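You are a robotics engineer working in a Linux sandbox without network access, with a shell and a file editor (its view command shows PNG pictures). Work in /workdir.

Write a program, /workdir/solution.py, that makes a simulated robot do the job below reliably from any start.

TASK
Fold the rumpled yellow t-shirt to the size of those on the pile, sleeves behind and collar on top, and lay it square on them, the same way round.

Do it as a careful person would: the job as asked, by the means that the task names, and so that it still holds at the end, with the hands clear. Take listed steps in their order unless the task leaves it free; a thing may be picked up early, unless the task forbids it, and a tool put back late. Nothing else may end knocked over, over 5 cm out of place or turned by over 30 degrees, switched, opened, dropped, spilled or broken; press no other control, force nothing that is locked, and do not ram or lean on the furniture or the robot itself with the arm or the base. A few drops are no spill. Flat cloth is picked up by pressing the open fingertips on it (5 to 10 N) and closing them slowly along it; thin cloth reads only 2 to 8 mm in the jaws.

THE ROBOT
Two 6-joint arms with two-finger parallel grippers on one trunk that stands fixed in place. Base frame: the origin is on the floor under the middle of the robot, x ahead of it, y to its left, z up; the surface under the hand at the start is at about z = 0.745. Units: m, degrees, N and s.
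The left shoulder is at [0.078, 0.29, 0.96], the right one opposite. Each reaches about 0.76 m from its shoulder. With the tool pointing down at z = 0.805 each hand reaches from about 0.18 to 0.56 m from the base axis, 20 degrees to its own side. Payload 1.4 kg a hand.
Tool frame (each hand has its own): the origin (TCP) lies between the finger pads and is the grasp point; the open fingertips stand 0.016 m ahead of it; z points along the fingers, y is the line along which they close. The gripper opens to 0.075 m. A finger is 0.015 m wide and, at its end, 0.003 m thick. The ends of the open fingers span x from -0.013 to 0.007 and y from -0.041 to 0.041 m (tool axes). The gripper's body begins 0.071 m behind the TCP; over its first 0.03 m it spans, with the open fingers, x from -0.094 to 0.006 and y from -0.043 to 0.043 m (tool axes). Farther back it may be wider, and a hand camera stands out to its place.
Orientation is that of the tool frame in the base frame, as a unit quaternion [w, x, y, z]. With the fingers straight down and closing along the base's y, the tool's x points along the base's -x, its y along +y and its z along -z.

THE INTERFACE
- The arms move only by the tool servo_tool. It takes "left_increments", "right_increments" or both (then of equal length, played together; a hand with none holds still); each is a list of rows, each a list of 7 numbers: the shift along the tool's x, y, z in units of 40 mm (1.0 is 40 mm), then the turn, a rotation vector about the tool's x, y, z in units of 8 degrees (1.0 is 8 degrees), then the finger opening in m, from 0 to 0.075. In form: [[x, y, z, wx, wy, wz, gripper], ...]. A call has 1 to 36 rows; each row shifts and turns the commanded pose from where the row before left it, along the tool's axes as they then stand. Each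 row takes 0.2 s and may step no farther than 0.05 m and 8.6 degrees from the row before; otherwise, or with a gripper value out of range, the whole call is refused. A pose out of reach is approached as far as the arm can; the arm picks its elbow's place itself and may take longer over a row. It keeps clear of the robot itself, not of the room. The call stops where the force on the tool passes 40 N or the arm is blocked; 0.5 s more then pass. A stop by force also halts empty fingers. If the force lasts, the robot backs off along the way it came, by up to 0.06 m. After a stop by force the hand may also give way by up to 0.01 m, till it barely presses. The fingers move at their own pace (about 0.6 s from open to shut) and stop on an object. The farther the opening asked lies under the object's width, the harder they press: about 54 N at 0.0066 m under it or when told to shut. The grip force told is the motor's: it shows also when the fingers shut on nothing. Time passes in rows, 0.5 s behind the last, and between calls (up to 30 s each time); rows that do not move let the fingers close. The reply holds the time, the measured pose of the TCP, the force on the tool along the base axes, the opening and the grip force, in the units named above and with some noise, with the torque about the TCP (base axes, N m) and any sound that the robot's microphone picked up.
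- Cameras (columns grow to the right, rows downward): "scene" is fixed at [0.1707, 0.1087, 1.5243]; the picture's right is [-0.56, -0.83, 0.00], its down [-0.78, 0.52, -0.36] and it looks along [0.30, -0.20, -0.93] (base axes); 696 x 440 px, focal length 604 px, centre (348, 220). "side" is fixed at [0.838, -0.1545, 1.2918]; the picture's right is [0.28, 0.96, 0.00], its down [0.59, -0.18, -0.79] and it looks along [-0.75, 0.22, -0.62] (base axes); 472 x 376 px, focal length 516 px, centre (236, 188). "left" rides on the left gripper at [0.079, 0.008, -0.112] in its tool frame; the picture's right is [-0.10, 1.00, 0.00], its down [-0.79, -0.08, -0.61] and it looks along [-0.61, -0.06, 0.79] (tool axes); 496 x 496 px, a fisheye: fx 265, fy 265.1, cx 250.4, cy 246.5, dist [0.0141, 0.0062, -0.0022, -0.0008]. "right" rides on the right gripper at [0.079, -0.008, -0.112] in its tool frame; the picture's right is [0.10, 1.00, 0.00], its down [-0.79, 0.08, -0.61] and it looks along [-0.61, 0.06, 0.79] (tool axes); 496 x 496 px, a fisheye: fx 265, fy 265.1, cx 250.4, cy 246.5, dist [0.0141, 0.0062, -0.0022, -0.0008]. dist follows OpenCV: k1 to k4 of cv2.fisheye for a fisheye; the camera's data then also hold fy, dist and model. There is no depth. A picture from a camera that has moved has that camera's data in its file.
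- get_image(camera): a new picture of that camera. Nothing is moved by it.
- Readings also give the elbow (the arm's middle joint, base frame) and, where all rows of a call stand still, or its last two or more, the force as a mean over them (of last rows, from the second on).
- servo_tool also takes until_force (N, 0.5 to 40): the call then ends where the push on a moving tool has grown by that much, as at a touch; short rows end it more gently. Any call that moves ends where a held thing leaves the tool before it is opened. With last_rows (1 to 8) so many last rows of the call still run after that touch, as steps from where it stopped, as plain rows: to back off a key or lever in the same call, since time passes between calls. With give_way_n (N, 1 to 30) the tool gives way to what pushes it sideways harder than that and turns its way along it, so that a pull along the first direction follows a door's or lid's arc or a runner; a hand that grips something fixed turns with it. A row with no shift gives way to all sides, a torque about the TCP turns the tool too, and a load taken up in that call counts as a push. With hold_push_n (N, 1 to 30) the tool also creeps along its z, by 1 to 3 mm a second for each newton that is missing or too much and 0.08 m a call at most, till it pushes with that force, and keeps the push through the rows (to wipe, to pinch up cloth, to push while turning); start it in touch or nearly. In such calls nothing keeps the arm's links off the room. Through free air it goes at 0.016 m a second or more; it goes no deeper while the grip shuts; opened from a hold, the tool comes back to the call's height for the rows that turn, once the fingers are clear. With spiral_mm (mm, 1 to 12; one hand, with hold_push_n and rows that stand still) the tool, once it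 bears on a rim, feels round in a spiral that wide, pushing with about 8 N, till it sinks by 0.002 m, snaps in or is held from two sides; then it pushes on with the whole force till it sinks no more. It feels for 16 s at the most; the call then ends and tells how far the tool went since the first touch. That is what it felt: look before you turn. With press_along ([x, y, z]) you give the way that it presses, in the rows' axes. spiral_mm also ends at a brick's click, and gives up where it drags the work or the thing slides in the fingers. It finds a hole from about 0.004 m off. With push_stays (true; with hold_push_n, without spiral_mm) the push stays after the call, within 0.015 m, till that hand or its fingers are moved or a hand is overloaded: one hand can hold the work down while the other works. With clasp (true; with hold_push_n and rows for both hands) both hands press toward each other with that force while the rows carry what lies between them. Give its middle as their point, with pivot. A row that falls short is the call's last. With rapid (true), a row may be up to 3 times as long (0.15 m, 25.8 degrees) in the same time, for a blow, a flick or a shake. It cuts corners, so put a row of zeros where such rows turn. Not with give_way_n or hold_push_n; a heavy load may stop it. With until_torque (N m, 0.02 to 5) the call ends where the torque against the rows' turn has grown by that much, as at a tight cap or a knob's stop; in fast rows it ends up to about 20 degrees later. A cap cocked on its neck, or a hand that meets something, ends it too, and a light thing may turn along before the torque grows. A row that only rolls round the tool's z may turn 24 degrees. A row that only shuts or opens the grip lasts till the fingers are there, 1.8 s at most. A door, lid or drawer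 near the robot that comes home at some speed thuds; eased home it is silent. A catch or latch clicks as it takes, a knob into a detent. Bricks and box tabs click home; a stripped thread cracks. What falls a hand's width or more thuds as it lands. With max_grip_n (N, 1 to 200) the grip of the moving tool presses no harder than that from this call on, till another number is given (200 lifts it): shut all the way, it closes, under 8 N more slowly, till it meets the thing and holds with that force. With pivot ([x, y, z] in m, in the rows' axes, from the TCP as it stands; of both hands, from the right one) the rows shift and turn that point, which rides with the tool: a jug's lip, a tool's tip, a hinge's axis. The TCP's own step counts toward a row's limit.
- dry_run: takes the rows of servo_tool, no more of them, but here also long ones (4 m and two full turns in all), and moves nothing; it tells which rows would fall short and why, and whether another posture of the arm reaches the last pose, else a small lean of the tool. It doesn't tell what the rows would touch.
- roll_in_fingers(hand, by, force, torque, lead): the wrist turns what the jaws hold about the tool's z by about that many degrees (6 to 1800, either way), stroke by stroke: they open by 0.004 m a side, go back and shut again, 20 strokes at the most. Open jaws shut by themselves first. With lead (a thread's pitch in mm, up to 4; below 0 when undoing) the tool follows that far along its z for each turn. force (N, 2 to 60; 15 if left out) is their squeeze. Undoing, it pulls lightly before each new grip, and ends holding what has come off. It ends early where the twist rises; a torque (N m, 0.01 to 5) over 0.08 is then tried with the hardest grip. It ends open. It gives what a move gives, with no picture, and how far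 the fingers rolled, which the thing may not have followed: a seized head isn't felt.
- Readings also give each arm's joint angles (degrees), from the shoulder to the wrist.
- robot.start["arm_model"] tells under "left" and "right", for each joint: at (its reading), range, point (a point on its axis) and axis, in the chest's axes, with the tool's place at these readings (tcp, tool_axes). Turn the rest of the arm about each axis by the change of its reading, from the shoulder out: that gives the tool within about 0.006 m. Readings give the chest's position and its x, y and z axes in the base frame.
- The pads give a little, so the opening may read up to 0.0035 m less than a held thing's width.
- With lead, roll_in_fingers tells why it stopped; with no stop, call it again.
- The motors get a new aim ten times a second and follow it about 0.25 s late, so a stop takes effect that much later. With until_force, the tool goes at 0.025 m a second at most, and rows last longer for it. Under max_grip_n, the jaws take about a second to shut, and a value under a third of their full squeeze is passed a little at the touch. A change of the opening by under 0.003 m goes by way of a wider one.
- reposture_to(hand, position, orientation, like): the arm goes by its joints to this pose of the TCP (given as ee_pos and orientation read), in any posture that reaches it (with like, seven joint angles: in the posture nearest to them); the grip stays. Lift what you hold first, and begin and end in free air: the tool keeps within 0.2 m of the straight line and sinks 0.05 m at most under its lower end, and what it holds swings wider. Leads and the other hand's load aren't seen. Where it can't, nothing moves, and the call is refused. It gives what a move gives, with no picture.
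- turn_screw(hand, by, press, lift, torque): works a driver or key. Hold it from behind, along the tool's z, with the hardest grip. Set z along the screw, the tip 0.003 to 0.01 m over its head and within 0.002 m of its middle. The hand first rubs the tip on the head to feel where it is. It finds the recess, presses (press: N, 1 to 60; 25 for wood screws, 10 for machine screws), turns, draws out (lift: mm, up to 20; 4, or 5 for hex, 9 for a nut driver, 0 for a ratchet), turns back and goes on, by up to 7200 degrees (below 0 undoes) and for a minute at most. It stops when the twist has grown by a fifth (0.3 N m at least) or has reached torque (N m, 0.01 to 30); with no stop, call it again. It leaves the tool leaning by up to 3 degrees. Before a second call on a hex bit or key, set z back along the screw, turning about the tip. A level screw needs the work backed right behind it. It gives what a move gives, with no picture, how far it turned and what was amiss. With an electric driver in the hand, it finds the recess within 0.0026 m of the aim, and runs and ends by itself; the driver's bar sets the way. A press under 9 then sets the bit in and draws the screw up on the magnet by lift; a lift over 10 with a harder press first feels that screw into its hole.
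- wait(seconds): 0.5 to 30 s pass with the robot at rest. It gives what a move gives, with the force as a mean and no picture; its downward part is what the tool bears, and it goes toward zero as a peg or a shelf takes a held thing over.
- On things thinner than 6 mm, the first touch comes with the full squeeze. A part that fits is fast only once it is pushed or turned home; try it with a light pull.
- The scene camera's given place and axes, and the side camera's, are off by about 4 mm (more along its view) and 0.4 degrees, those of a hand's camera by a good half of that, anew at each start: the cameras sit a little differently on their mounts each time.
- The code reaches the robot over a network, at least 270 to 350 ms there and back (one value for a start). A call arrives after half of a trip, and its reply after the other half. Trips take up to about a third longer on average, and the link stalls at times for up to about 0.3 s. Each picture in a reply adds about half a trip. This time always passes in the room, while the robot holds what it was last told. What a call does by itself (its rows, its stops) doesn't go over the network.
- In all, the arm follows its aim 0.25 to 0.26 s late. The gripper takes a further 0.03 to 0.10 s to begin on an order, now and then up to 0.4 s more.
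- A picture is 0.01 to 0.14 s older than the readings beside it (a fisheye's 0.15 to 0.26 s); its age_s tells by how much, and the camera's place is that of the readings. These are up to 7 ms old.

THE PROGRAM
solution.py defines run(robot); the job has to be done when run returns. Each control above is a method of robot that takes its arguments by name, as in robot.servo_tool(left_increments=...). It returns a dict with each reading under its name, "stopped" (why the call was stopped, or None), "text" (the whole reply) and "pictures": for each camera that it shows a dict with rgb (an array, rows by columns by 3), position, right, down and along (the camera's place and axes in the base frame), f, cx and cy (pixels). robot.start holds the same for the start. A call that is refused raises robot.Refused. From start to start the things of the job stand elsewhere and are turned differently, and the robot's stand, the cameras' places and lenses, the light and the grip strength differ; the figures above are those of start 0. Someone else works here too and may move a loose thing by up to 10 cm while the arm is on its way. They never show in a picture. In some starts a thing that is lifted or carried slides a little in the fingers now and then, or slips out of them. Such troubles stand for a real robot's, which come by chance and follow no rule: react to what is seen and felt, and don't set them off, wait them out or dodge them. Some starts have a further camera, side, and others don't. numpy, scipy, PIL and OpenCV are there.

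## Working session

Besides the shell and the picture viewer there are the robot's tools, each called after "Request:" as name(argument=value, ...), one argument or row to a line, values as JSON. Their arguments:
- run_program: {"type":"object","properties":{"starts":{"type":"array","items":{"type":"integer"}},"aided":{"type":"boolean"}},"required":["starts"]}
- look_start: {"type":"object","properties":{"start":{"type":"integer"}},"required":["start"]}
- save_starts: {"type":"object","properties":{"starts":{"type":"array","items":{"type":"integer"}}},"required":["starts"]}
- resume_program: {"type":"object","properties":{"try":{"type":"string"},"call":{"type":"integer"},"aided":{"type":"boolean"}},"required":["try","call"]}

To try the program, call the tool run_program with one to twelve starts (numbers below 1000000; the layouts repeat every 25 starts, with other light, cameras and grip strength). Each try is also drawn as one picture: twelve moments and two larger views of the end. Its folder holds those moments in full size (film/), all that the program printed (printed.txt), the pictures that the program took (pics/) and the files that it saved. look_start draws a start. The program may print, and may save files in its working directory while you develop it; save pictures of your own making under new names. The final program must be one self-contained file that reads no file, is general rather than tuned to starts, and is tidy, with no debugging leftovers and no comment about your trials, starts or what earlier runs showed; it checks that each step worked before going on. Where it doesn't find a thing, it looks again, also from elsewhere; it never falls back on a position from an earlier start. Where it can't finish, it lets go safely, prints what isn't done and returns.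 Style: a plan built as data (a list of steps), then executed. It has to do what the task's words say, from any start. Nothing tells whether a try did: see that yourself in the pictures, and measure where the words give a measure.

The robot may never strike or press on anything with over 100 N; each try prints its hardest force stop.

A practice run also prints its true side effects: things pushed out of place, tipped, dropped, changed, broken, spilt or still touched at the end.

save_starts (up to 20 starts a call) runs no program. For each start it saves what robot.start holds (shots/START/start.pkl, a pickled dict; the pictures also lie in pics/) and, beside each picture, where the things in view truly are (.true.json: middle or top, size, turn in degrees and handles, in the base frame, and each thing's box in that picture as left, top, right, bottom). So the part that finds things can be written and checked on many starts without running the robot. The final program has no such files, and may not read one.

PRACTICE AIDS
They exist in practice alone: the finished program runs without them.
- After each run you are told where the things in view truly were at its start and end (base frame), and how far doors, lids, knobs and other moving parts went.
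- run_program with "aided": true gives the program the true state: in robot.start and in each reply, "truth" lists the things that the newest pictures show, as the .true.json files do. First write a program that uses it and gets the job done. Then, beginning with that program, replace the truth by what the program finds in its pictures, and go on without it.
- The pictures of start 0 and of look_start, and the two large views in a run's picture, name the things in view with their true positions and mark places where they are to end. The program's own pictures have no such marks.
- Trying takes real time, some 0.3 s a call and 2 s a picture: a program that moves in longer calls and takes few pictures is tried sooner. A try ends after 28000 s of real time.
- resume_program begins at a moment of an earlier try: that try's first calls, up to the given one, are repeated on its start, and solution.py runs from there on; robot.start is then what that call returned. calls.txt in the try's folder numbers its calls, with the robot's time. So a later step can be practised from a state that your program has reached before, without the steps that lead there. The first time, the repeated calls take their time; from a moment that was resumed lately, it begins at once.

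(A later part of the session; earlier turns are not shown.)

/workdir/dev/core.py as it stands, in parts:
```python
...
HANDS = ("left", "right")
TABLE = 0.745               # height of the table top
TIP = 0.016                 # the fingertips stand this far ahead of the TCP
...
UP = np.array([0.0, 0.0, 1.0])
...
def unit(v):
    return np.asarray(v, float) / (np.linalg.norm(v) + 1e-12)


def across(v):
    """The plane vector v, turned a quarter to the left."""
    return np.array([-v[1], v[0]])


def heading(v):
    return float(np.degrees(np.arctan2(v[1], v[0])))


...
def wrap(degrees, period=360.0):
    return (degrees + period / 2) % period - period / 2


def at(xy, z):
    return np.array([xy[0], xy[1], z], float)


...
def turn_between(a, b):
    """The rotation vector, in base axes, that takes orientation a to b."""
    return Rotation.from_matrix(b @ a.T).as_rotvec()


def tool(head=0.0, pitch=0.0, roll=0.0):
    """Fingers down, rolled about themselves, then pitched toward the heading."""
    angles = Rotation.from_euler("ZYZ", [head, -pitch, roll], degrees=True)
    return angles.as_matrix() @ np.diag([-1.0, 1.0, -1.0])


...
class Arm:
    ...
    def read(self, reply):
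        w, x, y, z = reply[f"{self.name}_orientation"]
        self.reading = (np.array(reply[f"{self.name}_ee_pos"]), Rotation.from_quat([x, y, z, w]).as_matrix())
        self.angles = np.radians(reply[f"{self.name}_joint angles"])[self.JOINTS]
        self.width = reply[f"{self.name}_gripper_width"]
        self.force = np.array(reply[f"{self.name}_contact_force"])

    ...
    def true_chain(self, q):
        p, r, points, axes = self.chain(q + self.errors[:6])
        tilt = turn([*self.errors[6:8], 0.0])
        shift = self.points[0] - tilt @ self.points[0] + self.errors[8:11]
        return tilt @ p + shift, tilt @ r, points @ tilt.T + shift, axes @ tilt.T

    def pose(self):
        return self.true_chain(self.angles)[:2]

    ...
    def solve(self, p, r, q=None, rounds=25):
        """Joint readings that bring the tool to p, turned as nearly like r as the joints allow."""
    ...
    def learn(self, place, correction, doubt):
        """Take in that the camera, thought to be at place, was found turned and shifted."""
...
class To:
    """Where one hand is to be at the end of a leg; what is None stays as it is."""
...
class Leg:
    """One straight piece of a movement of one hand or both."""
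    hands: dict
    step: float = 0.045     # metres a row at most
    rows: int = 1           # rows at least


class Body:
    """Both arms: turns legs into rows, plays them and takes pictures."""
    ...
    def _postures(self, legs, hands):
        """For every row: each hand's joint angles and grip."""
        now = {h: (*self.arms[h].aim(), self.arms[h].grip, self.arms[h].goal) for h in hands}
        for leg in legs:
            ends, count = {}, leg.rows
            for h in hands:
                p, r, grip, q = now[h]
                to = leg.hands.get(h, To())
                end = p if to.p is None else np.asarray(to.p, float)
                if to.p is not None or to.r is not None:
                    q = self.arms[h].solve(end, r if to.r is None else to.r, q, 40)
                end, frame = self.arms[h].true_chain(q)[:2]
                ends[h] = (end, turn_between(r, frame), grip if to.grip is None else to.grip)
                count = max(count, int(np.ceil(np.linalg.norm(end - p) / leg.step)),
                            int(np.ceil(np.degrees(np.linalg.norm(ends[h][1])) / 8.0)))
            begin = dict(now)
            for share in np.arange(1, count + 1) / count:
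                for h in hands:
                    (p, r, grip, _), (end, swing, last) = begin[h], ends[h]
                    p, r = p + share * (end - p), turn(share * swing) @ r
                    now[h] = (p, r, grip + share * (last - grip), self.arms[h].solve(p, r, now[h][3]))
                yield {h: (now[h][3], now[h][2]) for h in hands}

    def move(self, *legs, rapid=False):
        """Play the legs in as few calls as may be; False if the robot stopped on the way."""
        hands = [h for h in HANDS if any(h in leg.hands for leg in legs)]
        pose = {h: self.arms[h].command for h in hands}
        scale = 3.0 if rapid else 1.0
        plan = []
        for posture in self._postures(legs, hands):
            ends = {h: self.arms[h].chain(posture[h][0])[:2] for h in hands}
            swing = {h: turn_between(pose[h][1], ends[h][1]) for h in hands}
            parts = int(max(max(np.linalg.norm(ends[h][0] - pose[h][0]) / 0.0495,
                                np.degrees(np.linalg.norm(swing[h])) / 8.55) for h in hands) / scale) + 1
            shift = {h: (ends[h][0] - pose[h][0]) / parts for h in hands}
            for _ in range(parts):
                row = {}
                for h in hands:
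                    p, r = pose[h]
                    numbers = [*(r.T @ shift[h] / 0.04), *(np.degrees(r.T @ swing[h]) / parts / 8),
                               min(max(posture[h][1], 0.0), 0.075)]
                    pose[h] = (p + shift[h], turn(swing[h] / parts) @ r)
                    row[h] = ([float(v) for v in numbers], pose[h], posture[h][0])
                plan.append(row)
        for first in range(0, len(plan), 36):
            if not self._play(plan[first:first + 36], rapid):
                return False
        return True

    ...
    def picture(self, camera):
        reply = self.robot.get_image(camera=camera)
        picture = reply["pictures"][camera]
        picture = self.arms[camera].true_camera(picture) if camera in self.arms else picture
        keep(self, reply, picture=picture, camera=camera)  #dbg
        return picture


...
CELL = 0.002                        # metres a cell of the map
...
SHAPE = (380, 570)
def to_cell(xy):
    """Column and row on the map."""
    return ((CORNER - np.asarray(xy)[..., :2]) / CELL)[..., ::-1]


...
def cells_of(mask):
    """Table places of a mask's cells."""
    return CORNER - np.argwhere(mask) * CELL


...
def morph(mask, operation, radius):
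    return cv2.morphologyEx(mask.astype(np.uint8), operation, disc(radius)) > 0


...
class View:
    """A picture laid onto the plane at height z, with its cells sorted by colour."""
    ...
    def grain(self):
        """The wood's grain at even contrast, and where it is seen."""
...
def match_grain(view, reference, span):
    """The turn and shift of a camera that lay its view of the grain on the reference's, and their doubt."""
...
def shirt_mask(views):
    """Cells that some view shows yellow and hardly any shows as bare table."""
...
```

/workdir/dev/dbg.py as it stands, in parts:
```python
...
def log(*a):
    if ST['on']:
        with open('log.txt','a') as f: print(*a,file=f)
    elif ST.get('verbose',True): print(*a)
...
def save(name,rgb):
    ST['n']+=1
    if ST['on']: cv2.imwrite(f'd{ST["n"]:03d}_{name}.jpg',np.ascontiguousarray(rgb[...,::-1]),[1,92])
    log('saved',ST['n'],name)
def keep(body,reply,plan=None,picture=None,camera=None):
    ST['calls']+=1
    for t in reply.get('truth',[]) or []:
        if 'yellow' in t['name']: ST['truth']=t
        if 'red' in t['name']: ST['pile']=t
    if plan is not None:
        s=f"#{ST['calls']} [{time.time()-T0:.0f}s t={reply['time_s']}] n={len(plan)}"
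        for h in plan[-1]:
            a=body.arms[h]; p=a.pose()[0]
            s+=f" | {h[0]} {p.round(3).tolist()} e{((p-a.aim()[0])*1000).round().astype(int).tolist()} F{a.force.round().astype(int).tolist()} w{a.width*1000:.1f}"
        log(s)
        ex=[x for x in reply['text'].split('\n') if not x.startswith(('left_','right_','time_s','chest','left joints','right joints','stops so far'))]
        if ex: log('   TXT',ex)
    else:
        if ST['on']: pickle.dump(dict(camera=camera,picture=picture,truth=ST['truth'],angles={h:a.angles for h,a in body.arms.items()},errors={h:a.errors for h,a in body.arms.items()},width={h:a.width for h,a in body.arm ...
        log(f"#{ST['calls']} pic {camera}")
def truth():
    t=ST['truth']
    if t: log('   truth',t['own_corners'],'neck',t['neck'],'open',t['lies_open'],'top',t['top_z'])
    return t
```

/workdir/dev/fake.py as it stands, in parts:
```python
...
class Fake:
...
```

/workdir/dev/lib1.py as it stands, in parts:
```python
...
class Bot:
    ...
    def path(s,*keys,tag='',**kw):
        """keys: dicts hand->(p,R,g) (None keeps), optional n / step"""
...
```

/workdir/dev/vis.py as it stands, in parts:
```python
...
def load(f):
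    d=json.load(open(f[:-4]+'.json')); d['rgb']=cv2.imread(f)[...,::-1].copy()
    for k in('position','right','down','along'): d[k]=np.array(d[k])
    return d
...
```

View /workdir/pics/v.jpg

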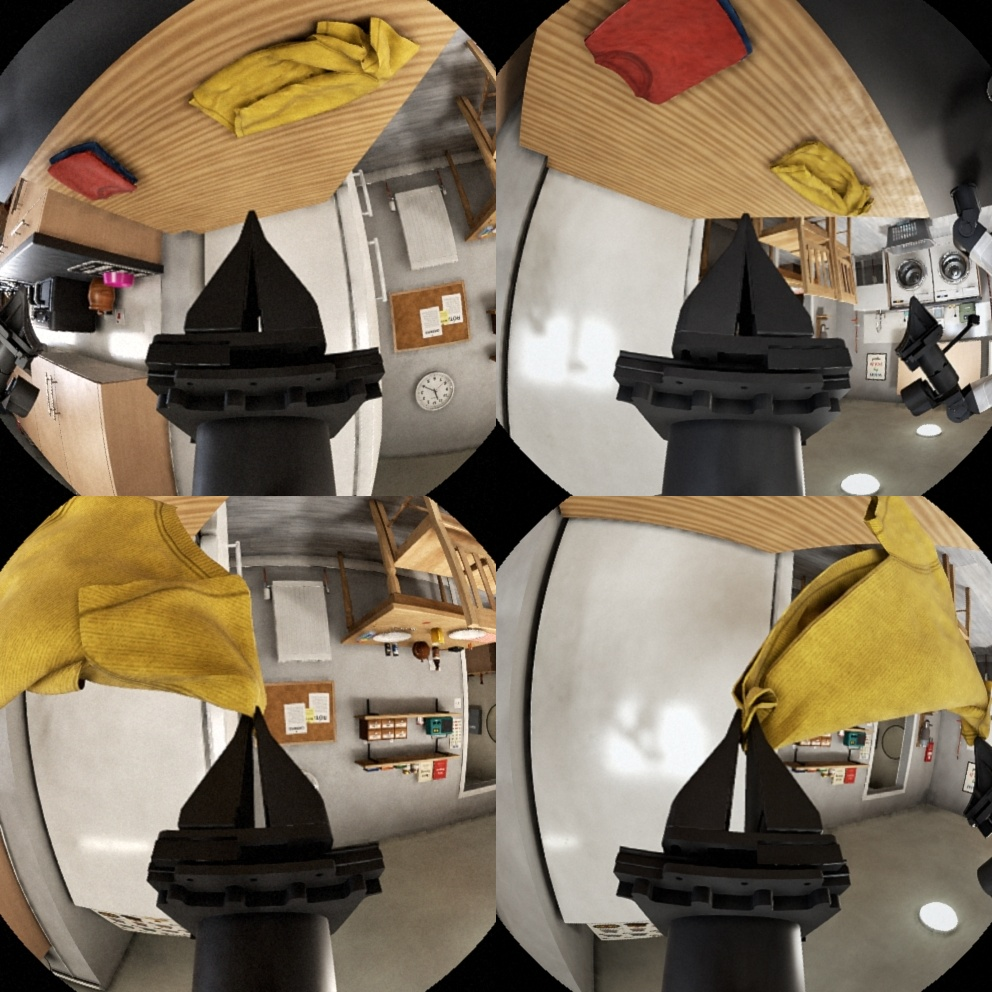

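```bash
cd /workdir/dev; python3 - <<'E'
s=open('core.py').read()
s=s.replace('''int(np.ceil(np.degrees(np.linalg.norm(ends[h][1])) / 8.0)))''','''int(np.ceil(np.degrees(np.linalg.norm(ends[h][1])) / max(8.0, 200 * leg.step))))''')
s=s.replace('''    def move(self, *legs, rapid=False):
        """Play the legs in as few calls as may be; False if the robot stopped on the way."""
''','''    def move(self, *legs):
        """Play the legs in as few calls as may be; False if the robot stopped on the way."""
        rapid = any(leg.step > 0.05 for leg in legs)
''')
s=s.replace("step: float = 0.045     # metres a row at most","step: float = 0.04      # metres a row at most")
open('core.py','w').write(s)
d=open('dbg.py').read()
d=d.replace("    if plan is not None:\n","    if ST['on']: pickle.dump((body.arms,ST['truth'],ST.get('pile')),open(f\"s{ST['calls']:03d}.pkl\",'wb'))\n    if plan is not None:\n",1)
d+='''
def restore(body_cls,robot,src,call):
    b=body_cls.__new__(body_cls); b.robot=robot
    b.arms,ST['truth'],ST['pile']=pickle.load(open(f'/workdir/runs/{src}/s{call:03d}.pkl','rb')); ST['calls']=call
    return b
'''
open('dbg.py','w').write(d)
E
cat > act.py <<'E'
from core import *
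import dbg

FAST = 0.10
PARK = {"left": To([0.17, 0.47, 1.02], tool(35, 15)), "right": To([0.17, -0.47, 1.02], tool(-35, 15))}
LOOK = {"left": To([0.37, 0.37, 1.10], tool(-30, 22, -60), 0.0), "right": To([0.37, -0.16, 1.10], tool(30, 22, 60), 0.0)}
SIGHTS = [
    LOOK,
    {"left": To([0.25, 0.26, 0.96], tool(-60, 15)), "right": To([0.30, -0.28, 0.96], tool(60, 15))},
    {"left": To([0.55, 0.20, 0.92], tool(-15, 20, -30)), "right": To([0.53, -0.12, 0.92], tool(20, 20, 30))},
    {"left": To([0.36, 0.16, 0.96], tool(0, 10, 20)), "right": To([0.30, -0.08, 0.90], tool(10, 5, -10))},
]

class Cell:
    def __init__(self, robot, resume=None):
        self.body = dbg.restore(Body, robot, *resume) if resume else Body(robot)
        self.arms = self.body.arms; self.move = self.body.move
    def calibrate(self):
        self.move(Leg({h: To(t.p, t.r, 0.0) for h, t in PARK.items()}, FAST))
        scene = View(self.body.picture("scene")); self.reference = scene.grain()
        learnt = dict.fromkeys(HANDS, 0)
        for sight in SIGHTS:
            self.move(Leg(sight, FAST), Leg({}, rows=2))
            for h, arm in self.arms.items():
                view = View(self.body.picture(h))
                found = match_grain(view, self.reference, 3.5 if learnt[h] else 8.4)
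                if found: learnt[h] += arm.learn(view.picture["position"], *found)
        for h, arm in self.arms.items(): log('errors', h, learnt[h], np.degrees(arm.errors[:8]).round(1), (arm.errors[8:11]*1000).round())
    def survey(self, name='survey', before=(), z=TABLE+0.003, cams=("scene", "left", "right")):
        if not self.move(*before, Leg(LOOK, FAST)): self.move(Leg(LOOK))
        views = [View(self.body.picture(c), z) for c in cams]
        mask = shirt_mask(views); dbg.truth()
        save(name, draw(views, mask))
        return views, mask
    def pinch_pose(self, hand, xy, closing):
        """Tool axes for a pinch with both fingertips level, closing as nearly as may be along the given way."""
        arm = self.arms[hand]
        bearing, reach = arm.bearing(xy), arm.reach(xy)
        options = []
        for head in bearing + np.arange(-100, 101, 5):
            facing = np.cos(np.radians(head - bearing))
            short = reach + 0.043 * (facing - 1) - 0.45
            pitch = max(short, 0.0) / (0.0047 * max(facing, 0.01))
            if pitch < 48:
                options.append((abs(wrap(head + 90 - heading(closing), 180)) + 0.5 * pitch + 0.1 * abs(head - bearing), head, pitch))
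        for _, head, pitch in sorted(options)[:12]:
            r = tool(head, pitch); p = at(xy, TABLE) - TIP*r[:, 2]
            q = arm.solve(p + 0.03*UP, r, np.array([np.radians(bearing)*arm.axes[0][2], 0.6, 1.7, 0.7, 1.57, 0.0]), 25)
            here, frame = arm.true_chain(q)[:2]
            if np.linalg.norm(here-p-0.03*UP) < 0.002 and np.linalg.norm(turn_between(r, frame)) < 0.06:
                return p, r
        return None
    def pinch_legs(self, poses, opening=0.055, above=0.09, press=1.0, close=4):
        depth = {h: press*np.interp(self.arms[h].reach(poses[h][0]), [0.25, 0.55], [0.010, 0.019]) for h in poses}
        return [Leg({h: To(p+above*UP, r, opening) for h, (p, r) in poses.items()}, FAST), Leg({}),
                  Leg({h: To(p+0.012*UP, r) for h, (p, r) in poses.items()}),
                  Leg({h: To(p-depth[h]*UP, r) for h, (p, r) in poses.items()}, rows=2),
                  Leg({h: To(grip=0.0) for h in poses}, rows=close)]
    def pinch(self, targets, **k):
        poses = {h: self.pinch_pose(h, *t) for h, t in targets.items()}
        log('pinch', {h: (np.round(t[0], 3).tolist(), round(heading(t[1]))) for h, t in targets.items()})
        if any(v is None for v in poses.values()): log('unreachable', targets); return False
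        self.move(*self.pinch_legs(poses, **k))
        return all(self.arms[h].width > 0.0008 for h in poses)
    def let_go(self, hands, rise=0.08):
        return [Leg({h: To(grip=0.045) for h in hands}, rows=2), Leg({h: To(self.arms[h].pose()[0]+rise*UP) for h in hands})]

def draw(views, mask=None, marks=()):
    num = np.zeros(SHAPE+(3,), np.float32); den = np.zeros(SHAPE, np.float32)+1e-9
    for v in views:
        w = ((0.001/np.maximum(v.blur, 0.001))**4*v.inside*np.where(morph(v.yellow|v.wood|v.red, cv2.MORPH_CLOSE, 0.016), 1, 1e-4)).astype(np.float32)
        num += w[..., None]*v.rgb; den += w
    im = (num/den[..., None]).astype(np.uint8)
    if mask is not None:
        cv2.drawContours(im, cv2.findContours(morph(mask,cv2.MORPH_DILATE,0.002).astype(np.uint8), cv2.RETR_EXTERNAL, cv2.CHAIN_APPROX_NONE)[0], -1, (0, 255, 255), 1)
    t = dbg.ST['truth']
    if t:
        for i, c in enumerate(t['own_corners']+[t['neck']]):
            cv2.circle(im, tuple(int(v) for v in to_cell(c)), 2, [(255,0,0),(255,0,0),(0,0,255),(0,0,255),(255,0,255)][i], -1)
    for m in marks: cv2.drawMarker(im, tuple(int(v) for v in to_cell(m)), (0,255,0), cv2.MARKER_CROSS, 9)
    return im

def tip_of(mask, toward, inset=0.02):
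    pts = cells_of(mask); d = unit(toward); s = pts@d
    tip = pts[s > s.max()-0.003].mean(0); tip = pts[np.argmin(np.linalg.norm(pts-tip, axis=1))]
    near = pts[np.linalg.norm(pts-tip, axis=1) < 0.05]
    inward = unit(near.mean(0)-tip)
    return tip+inset*inward, across(inward)

def shake(poses, amp=0.05, times=2):
    legs = []
    for _ in range(times):
        legs += [Leg({h: To(np.array(t.p)-amp*UP) for h, t in poses.items()}, step=0.14), Leg({h: To(t.p) for h, t in poses.items()}, step=0.14)]
    return legs

def string_out(cell, mask, toward, do_shake=True):
    if not cell.pinch({'left': tip_of(mask, toward)}): return cell.let_go(['left']), False
    p = cell.arms['left'].pose()[0]
    top = {'left': To([0.47, -0.03, 1.30], tool(-39, 85))}
    ok = cell.move(Leg({'left': To(p+0.10*UP), 'right': To([0.22, -0.40, 1.05], tool(-20, 15, 50))}, 0.07), Leg(top, 0.07), *(shake(top, 0.08) if do_shake else [Leg({})]),
              Leg({'left': To([0.32, 0.36, 0.84], tool(-10, 10, 0))}, 0.06), Leg({'left': To([0.30, 0.41, 0.785], tool(0, 0, 0))}))
    ok = ok and cell.arms['left'].width > 0.0008
    return cell.let_go(['left']), ok

def spread(cell, a, b, width, do_shake=True, length=0.38, yc=0.12, near=0.25, look=False):
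    if not cell.pinch({'left': a, 'right': b}): return cell.let_go(HANDS), False
    P = {h: cell.arms[h].pose()[0] for h in HANDS}
    def both(x, z, pitch, w=width): return {h: To([x, yc+s*w/2, z], tool(cell.arms[h].bearing([x, yc+s*w/2])*0.7, pitch)) for h, s in zip(HANDS, (1, -1))}
    top = TABLE+length+0.05
    ok = cell.move(Leg({h: To(P[h]+0.08*UP) for h in HANDS}, 0.06), Leg(both(0.47, top, 60), 0.06), *(shake(both(0.47, top, 60), 0.07) if do_shake else [Leg({})]))
    if look: cell.body.picture('left'); cell.body.picture('right'); cell.body.picture('scene'); dbg.truth()
    ok = ok and cell.move(Leg(both(0.69, top-0.04, 82), 0.06), Leg(both(near+0.06, 0.83, 5), 0.05), Leg(both(near, 0.785, 0)))
    ok = ok and all(cell.arms[h].width > 0.0008 for h in HANDS)
    return cell.let_go(HANDS), ok
E
cat > ../solution.py <<'E'
import sys,os
sys.path.insert(0,'/workdir/dev')
from act import *
def run(robot):
    c=Cell(robot); c.calibrate()
    views,mask=c.survey()
    toward=(0,1); done=0
    for k in range(4):
        legs,ok=string_out(c,mask,toward,do_shake=True)
        views,mask=c.survey(before=legs)
        if ok: toward=(0.4,-1); done+=1
        L=np.ptp(cells_of(mask)@unit([0.4,-1])); log('length',L)
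        if done>=2 and L>0.38 or L>0.45: break
    for k in range(2):
        a,b=tip_of(mask,(-0.4,1)),tip_of(mask,(0.4,-1)); w=np.linalg.norm(a[0]-b[0]); log('width',w)
        legs,ok=spread(c,a,b,min(w+0.025,0.45))
        views,mask=c.survey(before=legs)
        if ok: break
    log('area',mask.sum()*CELL**2)
    a,b,apex=tip_of(mask,(-0.5,1)),tip_of(mask,(-0.5,-1)),tip_of(mask,(1,0))
    if abs(apex[0][1]-a[0][1])>abs(apex[0][1]-b[0][1]): b=apex
    else: a=apex
    w=np.linalg.norm(a[0]-b[0]); log('width',w)
    legs,ok=spread(c,a,b,0.41,look=True)
    views,mask=c.survey(before=legs)
    log('area',mask.sum()*CELL**2)
E
time python3 -c "
import sys;sys.path.insert(0,'..');from fake import *;import solution;solution.run(Fake(6))" 2>&1 | cut -c1-200
```

```text
#1 [0s t=1.9] n=5 | l [0.17, 0.47, 1.02] e[0, 0, 0] F[-1, 0, -1] w4.0 | r [0.17, -0.47, 1.02] e[0, 0, 0] F[0, 1, 0] w4.0
   TXT ['']
#2 pic scene
#3 [0s t=5.0] n=9 | l [0.37, 0.37, 1.1] e[0, 0, 0] F[-1, 0, -1] w4.0 | r [0.37, -0.16, 1.1] e[0, 0, 0] F[0, 1, 0] w4.0
   TXT ['']
#4 pic left
grain 0.9 34769
learn left [-2.4 -1.3  2.4] [0. 1. 2.] 3.9
#5 pic right
grain 0.93 33557
learn right [-2.2 -0.5 -4.2] [ 4. 10. -6.] 4.8
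#6 [3s t=7.7] n=5 | l [0.25, 0.26, 0.96] e[0, 0, 0] F[-1, 0, -1] w4.0 | r [0.3, -0.28, 0.96] e[0, 0, 0] F[0, 1, 0] w4.0
   TXT ['']
#7 pic left
grain 0.92 35089
learn left [ 0.3 -1.1 -0.3] [ 2. -7.  3.] 17.0
#8 pic right
grain 0.91 33976
learn right [ 0.7 -1.6 -0.7] [-5.  1.  5.] 27.2
#9 [4s t=10.7] n=6 | l [0.55, 0.2, 0.92] e[0, 0, 0] F[-1, 0, -1] w4.0 | r [0.53, -0.12, 0.92] e[0, 0, 0] F[0, 1, 0] w4.0
   TXT ['']
#10 pic left
grain 0.95 35381
learn left [ 0.1 -0.3  0.1] [-1. -2.  2.] 2.0
#11 pic right
grain 0.95 33449
learn right [-0.   0.1  0.1] [ 1. -5. -0.] 2.6
#12 [6s t=13.6] n=6 | l [0.36, 0.16, 0.96] e[0, 0, 0] F[-1, 0, -1] w4.0 | r [0.3, -0.08, 0.9] e[0, 0, 0] F[0, 1, 0] w4.0
   TXT ['']
#13 pic left
grain 0.95 35118
learn left [-0.3 -0.  -0.2] [-2.  1.  1.] 3.9
#14 pic right
grain 0.96 33198
learn right [ 0.   0.2 -0.3] [-1. -0.  0.] 3.3
errors left 4 [-1.8 -0.8 -0.4  0.1 -0.9  0.9 -0.9 -0.3] [-2. -5. -5.]
errors right 4 [-3.8  0.3 -0.2  0.2  0.6  0.2 -1.3 -0.4] [-9. 10. -0.]
#15 [8s t=16.5] n=6 | l [0.37, 0.37, 1.1] e[0, 0, 0] F[-1, 0, -1] w4.0 | r [0.37, -0.16, 1.1] e[0, 0, 0] F[0, 1, 0] w4.0
   TXT ['']
#16 pic scene
#17 pic left
#18 pic right
saved 1 survey
pinch {'left': ([0.365, 0.22], 3)}
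#19 [8s t=21.1] n=12 | l [0.365, 0.22, 0.749] e[0, 0, 0] F[-1, 0, -1] w4.0
   TXT ['']
#20 [8s t=28.0] n=30 | l [0.3, 0.41, 0.785] e[0, 0, 0] F[-1, 0, -1] w4.0 | r [0.22, -0.4, 1.05] e[0, 0, 0] F[0, 1, 0] w4.0
   TXT ['']
#21 [9s t=30.8] n=10 | l [0.37, 0.37, 1.1] e[0, 0, 0] F[-1, 0, -1] w4.0 | r [0.37, -0.16, 1.1] e[0, 0, 0] F[0, 1, 0] w4.0
   TXT ['']
#22 pic scene
#23 pic left
#24 pic right
saved 2 survey
length 0.233976126102868
pinch {'left': ([0.441, 0.052], -152)}
#25 [9s t=35.8] n=14 | l [0.441, 0.052, 0.745] e[0, 0, 0] F[-1, 0, -1] w4.0
   TXT ['']
#26 [9s t=42.5] n=29 | l [0.3, 0.41, 0.785] e[0, 0, 0] F[-1, 0, -1] w4.0 | r [0.22, -0.4, 1.05] e[0, 0, 0] F[0, 1, 0] w4.0
   TXT ['']
#27 [9s t=45.3] n=10 | l [0.37, 0.37, 1.1] e[0, 0, 0] F[-1, 0, -1] w4.0 | r [0.37, -0.16, 1.1] e[0, 0, 0] F[0, 1, 0] w4.0
   TXT ['']
#28 pic scene
#29 pic left
#30 pic right
saved 3 survey
length 0.233976126102868
pinch {'left': ([0.441, 0.052], -152)}
#31 [10s t=50.4] n=14 | l [0.441, 0.052, 0.745] e[0, 0, 0] F[-1, 0, -1] w4.0
   TXT ['']
#32 [10s t=57.0] n=29 | l [0.3, 0.41, 0.785] e[0, 0, 0] F[-1, 0, -1] w4.0 | r [0.22, -0.4, 1.05] e[0, 0, 0] F[0, 1, 0] w4.0
   TXT ['']
#33 [10s t=59.9] n=10 | l [0.37, 0.37, 1.1] e[0, 0, 0] F[-1, 0, -1] w4.0 | r [0.37, -0.16, 1.1] e[0, 0, 0] F[0, 1, 0] w4.0
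   TXT ['']
#34 pic scene
#35 pic left
#36 pic right
saved 4 survey
length 0.233976126102868
pinch {'left': ([0.441, 0.052], -152)}
#37 [11s t=64.9] n=14 | l [0.441, 0.052, 0.745] e[0, 0, 0] F[-1, 0, -1] w4.0
   TXT ['']
#38 [11s t=71.5] n=29 | l [0.3, 0.41, 0.785] e[0, 0, 0] F[-1, 0, -1] w4.0 | r [0.22, -0.4, 1.05] e[0, 0, 0] F[0, 1, 0] w4.0
   TXT ['']
#39 [11s t=74.4] n=10 | l [0.37, 0.37, 1.1] e[0, 0, 0] F[-1, 0, -1] w4.0 | r [0.37, -0.16, 1.1] e[0, 0, 0] F[0, 1, 0] w4.0
   TXT ['']
#40 pic scene
#41 pic left
#42 pic right
saved 5 survey
length 0.233976126102868
width 0.19244314806269727
pinch {'left': ([0.345, 0.219], 14), 'right': ([0.441, 0.052], -152)}
#43 [12s t=79.2] n=13 | l [0.345, 0.219, 0.75] e[0, 0, 0] F[-1, 0, -1] w4.0 | r [0.444, 0.045, 0.741] e[0, 0, 0] F[0, 1, 0] w4.0
   TXT ['']
#44 [12s t=82.8] n=14 | l [0.47, 0.229, 1.175] e[0, 0, 0] F[-1, 0, -1] w4.0 | r [0.47, 0.011, 1.175] e[0, 0, 0] F[0, 1, 0] w4.0
   TXT ['']
#45 [12s t=86.9] n=16 | l [0.25, 0.229, 0.785] e[0, 0, 0] F[-1, 0, -1] w4.0 | r [0.25, 0.011, 0.785] e[0, 0, 0] F[0, 1, 0] w4.0
   TXT ['']
#46 [12s t=89.3] n=8 | l [0.37, 0.37, 1.1] e[0, 0, 0] F[-1, 0, -1] w4.0 | r [0.37, -0.16, 1.1] e[0, 0, 0] F[0, 1, 0] w4.0
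   TXT ['']
#47 pic scene
#48 pic left
#49 pic right
saved 6 survey
area 0.029915999999999998
width 0.16029085917079375
pinch {'left': ([0.338, 0.215], 19), 'right': ([0.462, 0.113], -82)}
#50 [12s t=94.1] n=13 | l [0.338, 0.215, 0.75] e[0, 0, 0] F[-1, 0, -1] w4.0 | r [0.454, 0.112, 0.74] e[0, 0, 0] F[0, 1, 0] w4.0
   TXT ['']
#51 [13s t=97.8] n=14 | l [0.47, 0.325, 1.175] e[0, 0, 0] F[-1, 0, -1] w4.0 | r [0.47, -0.085, 1.175] e[0, 0, 0] F[0, 1, 0] w4.0
   TXT ['']
#52 pic left
#53 pic right
#54 pic scene
#55 [13s t=103.2] n=16 | l [0.25, 0.325, 0.785] e[0, 0, 0] F[-1, 0, -1] w4.0 | r [0.25, -0.085, 0.785] e[0, 0, 0] F[0, 1, 0] w4.0
   TXT ['']
#56 [13s t=105.8] n=9 | l [0.37, 0.37, 1.1] e[0, 0, 0] F[-1, 0, -1] w4.0 | r [0.37, -0.16, 1.1] e[0, 0, 0] F[0, 1, 0] w4.0
   TXT ['']
#57 pic scene
#58 pic left
#59 pic right
saved 7 survey
area 0.029924
real	0m13.905s
user	0m18.090s
sys	0m0.316s
```

Request:
run_program(
  starts=[25,26,30,31,32,35],
  aided=true,
)

```text
start 25: the program ran to its end; ended at 115 s after 55 calls; force stops 1, the hardest at 40 N; side effects: none; picture: runs/008_start25/film.png
truly, at the start (base frame, m): small yellow t-shirt middle [0.385, 0.145, 0.779], its own corners (two of the hem, then the upper outer ends) [[0.317, 0.145, 0.747], [0.374, 0.146, 0.746], [0.415, 0.051, 0.746], [0.327, 0.227, 0.751]], the middle of its top edge [0.477, 0.139, 0.746], 21% lying open; folded red t-shirt middle [0.363, -0.279, 0.776], turned -106.0 degrees; folded blue t-shirt middle [0.361, -0.275, 0.755], turned -109.0 degrees
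truly, at the end (base frame, m): small yellow t-shirt middle [0.342, 0.148, 0.757], its own corners (two of the hem, then the upper outer ends) [[0.314, 0.073, 0.747], [0.275, -0.073, 0.747], [0.554, 0.059, 0.755], [0.252, 0.349, 0.76]], the middle of its top edge [0.396, 0.265, 0.747], 56% lying open; folded red t-shirt middle [0.363, -0.279, 0.776], turned -106.0 degrees; folded blue t-shirt middle [0.361, -0.275, 0.755], turned -109.0 degrees

start 26: the program ran to its end; ended at 132 s after 47 calls; force stops 0; side effects: none; picture: runs/008_start26/film.png
truly, at the start (base frame, m): small yellow t-shirt middle [0.386, 0.139, 0.779], its own corners (two of the hem, then the upper outer ends) [[0.377, 0.102, 0.747], [0.364, 0.159, 0.747], [0.374, 0.238, 0.746], [0.441, 0.103, 0.746]], the middle of its top edge [0.38, 0.17, 0.803], 19% lying open; folded red t-shirt middle [0.408, -0.277, 0.776], turned -73.0 degrees; folded blue t-shirt middle [0.406, -0.27, 0.755], turned -75.0 degrees
truly, at the end (base frame, m): small yellow t-shirt middle [0.361, 0.116, 0.752], its own corners (two of the hem, then the upper outer ends) [[0.564, 0.288, 0.751], [0.57, -0.033, 0.748], [0.244, -0.112, 0.748], [0.249, 0.337, 0.759]], the middle of its top edge [0.344, 0.109, 0.76], 74% lying open; folded red t-shirt middle [0.408, -0.277, 0.776], turned -73.0 degrees; folded blue t-shirt middle [0.406, -0.27, 0.755], turned -75.0 degrees

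start 30: the program ran to its end; ended at 111 s after 48 calls; force stops 0; side effects: none; picture: runs/008_start30/film.png
truly, at the start (base frame, m): small yellow t-shirt middle [0.436, 0.139, 0.779], its own corners (two of the hem, then the upper outer ends) [[0.427, 0.102, 0.747], [0.414, 0.159, 0.747], [0.424, 0.238, 0.746], [0.491, 0.103, 0.746]], the middle of its top edge [0.43, 0.17, 0.803], 19% lying open; folded red t-shirt middle [0.434, -0.286, 0.776], turned -91.0 degrees; folded blue t-shirt middle [0.433, -0.285, 0.755], turned -93.0 degrees
truly, at the end (base frame, m): small yellow t-shirt middle [0.299, 0.098, 0.756], its own corners (two of the hem, then the upper outer ends) [[0.242, 0.37, 0.774], [0.369, 0.106, 0.767], [0.235, -0.112, 0.757], [0.256, 0.042, 0.76]], the middle of its top edge [0.444, -0.003, 0.748], 40% lying open; folded red t-shirt middle [0.434, -0.286, 0.776], turned -91.0 degrees; folded blue t-shirt middle [0.433, -0.285, 0.755], turned -93.0 degrees

start 31: the program ran to its end; ended at 115 s after 54 calls; force stops 0; side effects: none; picture: runs/008_start31/film.png
truly, at the start (base frame, m): small yellow t-shirt middle [0.375, 0.135, 0.779], its own corners (two of the hem, then the upper outer ends) [[0.443, 0.134, 0.747], [0.387, 0.134, 0.746], [0.345, 0.229, 0.746], [0.433, 0.053, 0.751]], the middle of its top edge [0.283, 0.14, 0.746], 21% lying open; folded red t-shirt middle [0.405, -0.286, 0.776], turned -84.0 degrees; folded blue t-shirt middle [0.405, -0.28, 0.755], turned -87.0 degrees
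truly, at the end (base frame, m): small yellow t-shirt middle [0.376, 0.187, 0.759], its own corners (two of the hem, then the upper outer ends) [[0.456, 0.053, 0.747], [0.321, 0.118, 0.749], [0.287, 0.434, 0.766], [0.406, -0.012, 0.761]], the middle of its top edge [0.421, 0.229, 0.768], 34% lying open; folded red t-shirt middle [0.405, -0.286, 0.776], turned -84.0 degrees; folded blue t-shirt middle [0.405, -0.28, 0.755], turned -87.0 degrees

start 32: the program ran to its end; ended at 110 s after 47 calls; force stops 0; side effects: none; picture: runs/008_start32/film.png
truly, at the start (base frame, m): small yellow t-shirt middle [0.374, 0.14, 0.779], its own corners (two of the hem, then the upper outer ends) [[0.383, 0.177, 0.747], [0.396, 0.12, 0.747], [0.386, 0.041, 0.746], [0.319, 0.177, 0.746]], the middle of its top edge [0.38, 0.109, 0.803], 19% lying open; folded red t-shirt middle [0.399, -0.279, 0.776], turned -104.0 degrees; folded blue t-shirt middle [0.398, -0.277, 0.755], turned -107.0 degrees
truly, at the end (base frame, m): small yellow t-shirt middle [0.304, 0.182, 0.76], its own corners (two of the hem, then the upper outer ends) [[0.386, 0.182, 0.747], [0.505, 0.093, 0.751], [0.216, -0.019, 0.764], [0.3, 0.317, 0.752]], the middle of its top edge [0.276, 0.223, 0.767], 44% lying open; folded red t-shirt middle [0.399, -0.279, 0.776], turned -104.0 degrees; folded blue t-shirt middle [0.398, -0.277, 0.755], turned -107.0 degrees

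start 35: the program ran to its end; ended at 112 s after 47 calls; force stops 0; side effects: none; picture: runs/008_start35/film.png
truly, at the start (base frame, m): small yellow t-shirt middle [0.374, 0.14, 0.779], its own corners (two of the hem, then the upper outer ends) [[0.383, 0.177, 0.747], [0.396, 0.12, 0.747], [0.386, 0.041, 0.746], [0.319, 0.177, 0.746]], the middle of its top edge [0.38, 0.109, 0.803], 19% lying open; folded red t-shirt middle [0.353, -0.275, 0.776], turned -81.0 degrees; folded blue t-shirt middle [0.353, -0.266, 0.755], turned -83.0 degrees
truly, at the end (base frame, m): small yellow t-shirt middle [0.317, 0.097, 0.762], its own corners (two of the hem, then the upper outer ends) [[0.314, 0.041, 0.766], [0.303, -0.043, 0.747], [0.217, 0.304, 0.754], [0.426, 0.034, 0.75]], the middle of its top edge [0.436, 0.206, 0.747], 43% lying open; folded red t-shirt middle [0.353, -0.275, 0.776], turned -81.0 degrees; folded blue t-shirt middle [0.353, -0.266, 0.755], turned -83.0 degrees
```

```bash
cd /workdir; cat > dev/surv.py <<'E'
"""surv.py run starts... : one row of surveys per start"""
import sys,glob,cv2,numpy as np,os
run=sys.argv[1]; sel=os.environ.get('SEL','*'); last=int(os.environ.get('LAST',99)); sc=float(os.environ.get('SC',1.0))
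dirs=[f'/workdir/runs/{run}_start{s}' for s in sys.argv[2:]] or sorted(glob.glob(f'/workdir/runs/{run}_*'))
box=eval(os.environ.get('BOX','(70,370,40,410)'))
rows=[]
for d in dirs:
    ims=[]
    for f in sorted(glob.glob(d+f'/d{sel}.jpg'))[-last:]:
        im=cv2.imread(f)
        if im.shape[:2]==(380,570): im=im[box[0]:box[1],box[2]:box[3]]
        else: im=cv2.resize(im,(box[3]-box[2],box[1]-box[0]),interpolation=cv2.INTER_AREA)
        im=cv2.resize(im,None,fx=sc,fy=sc,interpolation=cv2.INTER_AREA if sc<1 else cv2.INTER_CUBIC)
        lab=d.split('start')[-1]+' '+os.path.basename(f)[1:-4]
        cv2.putText(im,lab,(3,14),0,0.45,(0,0,0),3); cv2.putText(im,lab,(3,14),0,0.45,(0,255,0),1)
        ims.append(im)
    if ims: rows.append(ims)
cols=int(os.environ.get('COLS',0))
if cols:
    flat=[i for r in rows for i in r]; rows=[flat[i:i+cols] for i in range(0,len(flat),cols)]
n=max(map(len,rows))
cv2.imwrite('/workdir/pics/v.jpg',np.vstack([np.hstack(r+[np.zeros_like(r[0])]*(n-len(r))) for r in rows]),[1,90])
E
LAST=5 python3 dev/surv.py 008; grep -h -E "TXT|length|width|area|unreach" runs/008_*/log.txt | cut -c1-200
```

```text
length 0.241775330306297
length 0.4352698726866054
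width 0.4039487973326976
   TXT ["left hand out of reach, approached as far as the arm can: row 8 (row 8: the arm would meet the robot's body; short by 0.004 m and 1.0 degrees)"]
   TXT ['left hand out of reach, approached as far as the arm can: row 10 (row 10: joint 4 at its end (1 is at the shoulder); short by 0.008 m and 2.0 degrees)']
width 0.40406602768420435
   TXT ['stopped in row 9 (left hand): the force on the tool passed its limit at 40 N (the readings are from after the stop); the commanded pose is now the measured one']
area 0.05928
width 0.3789856050747485
area 0.08628799999999999
length 0.3301663112784916
length 0.4790939724963489
width 0.45204682112331745
area 0.09604399999999999
width 0.41856913972442267
area 0.11047599999999999
length 0.32051015369329383
length 0.4924640368450842
width 0.4531693988049008
area 0.059123999999999996
width 0.392493273595868
   TXT ["left hand out of reach, approached as far as the arm can: row 6 (row 6: the arm would meet the robot's body; short by 0.046 m and 19.0 degrees)"]
   TXT ["left hand out of reach, approached as far as the arm can: row 14 (row 14: the arm can't take that pose from this posture; short by 0.009 m and 24.0 degrees)"]
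   TXT ["left hand out of reach, approached as far as the arm can: row 6 (row 6: the arm can't take that pose from this posture; short by 0.038 m and 14.0 degrees)"]
area 0.059204
length 0.221720233783194
length 0.48577900467071655
width 0.44486005989561384
   TXT ["left hand out of reach, approached as far as the arm can: row 4 (row 4: the arm would meet the robot's body; short by 0.004 m and 1.0 degrees)", "stopped in row 5 (left hand): the arm was blo
width 0.4451874752955208
   TXT ["left hand out of reach, approached as far as the arm can: row 4 (row 4: the arm would meet the robot's body; short by 0.008 m and 2.0 degrees)", "stopped in row 5 (left hand): the arm was blo
area 0.051444
width 0.38175870684004887
   TXT ["left hand out of reach, approached as far as the arm can: row 5 (row 5: the arm would meet the robot's body; short by 0.012 m and 4.0 degrees)", "stopped in row 6 (left hand): the arm was blo
area 0.051336
length 0.20352209064185983
length 0.43081318457036016
width 0.3962513462009978
area 0.079244
width 0.33259915870707807
area 0.066216
length 0.21763493634330267
length 0.4129864321053798
width 0.3687826647476101
area 0.077136
width 0.33065169625017776
area 0.066976
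```

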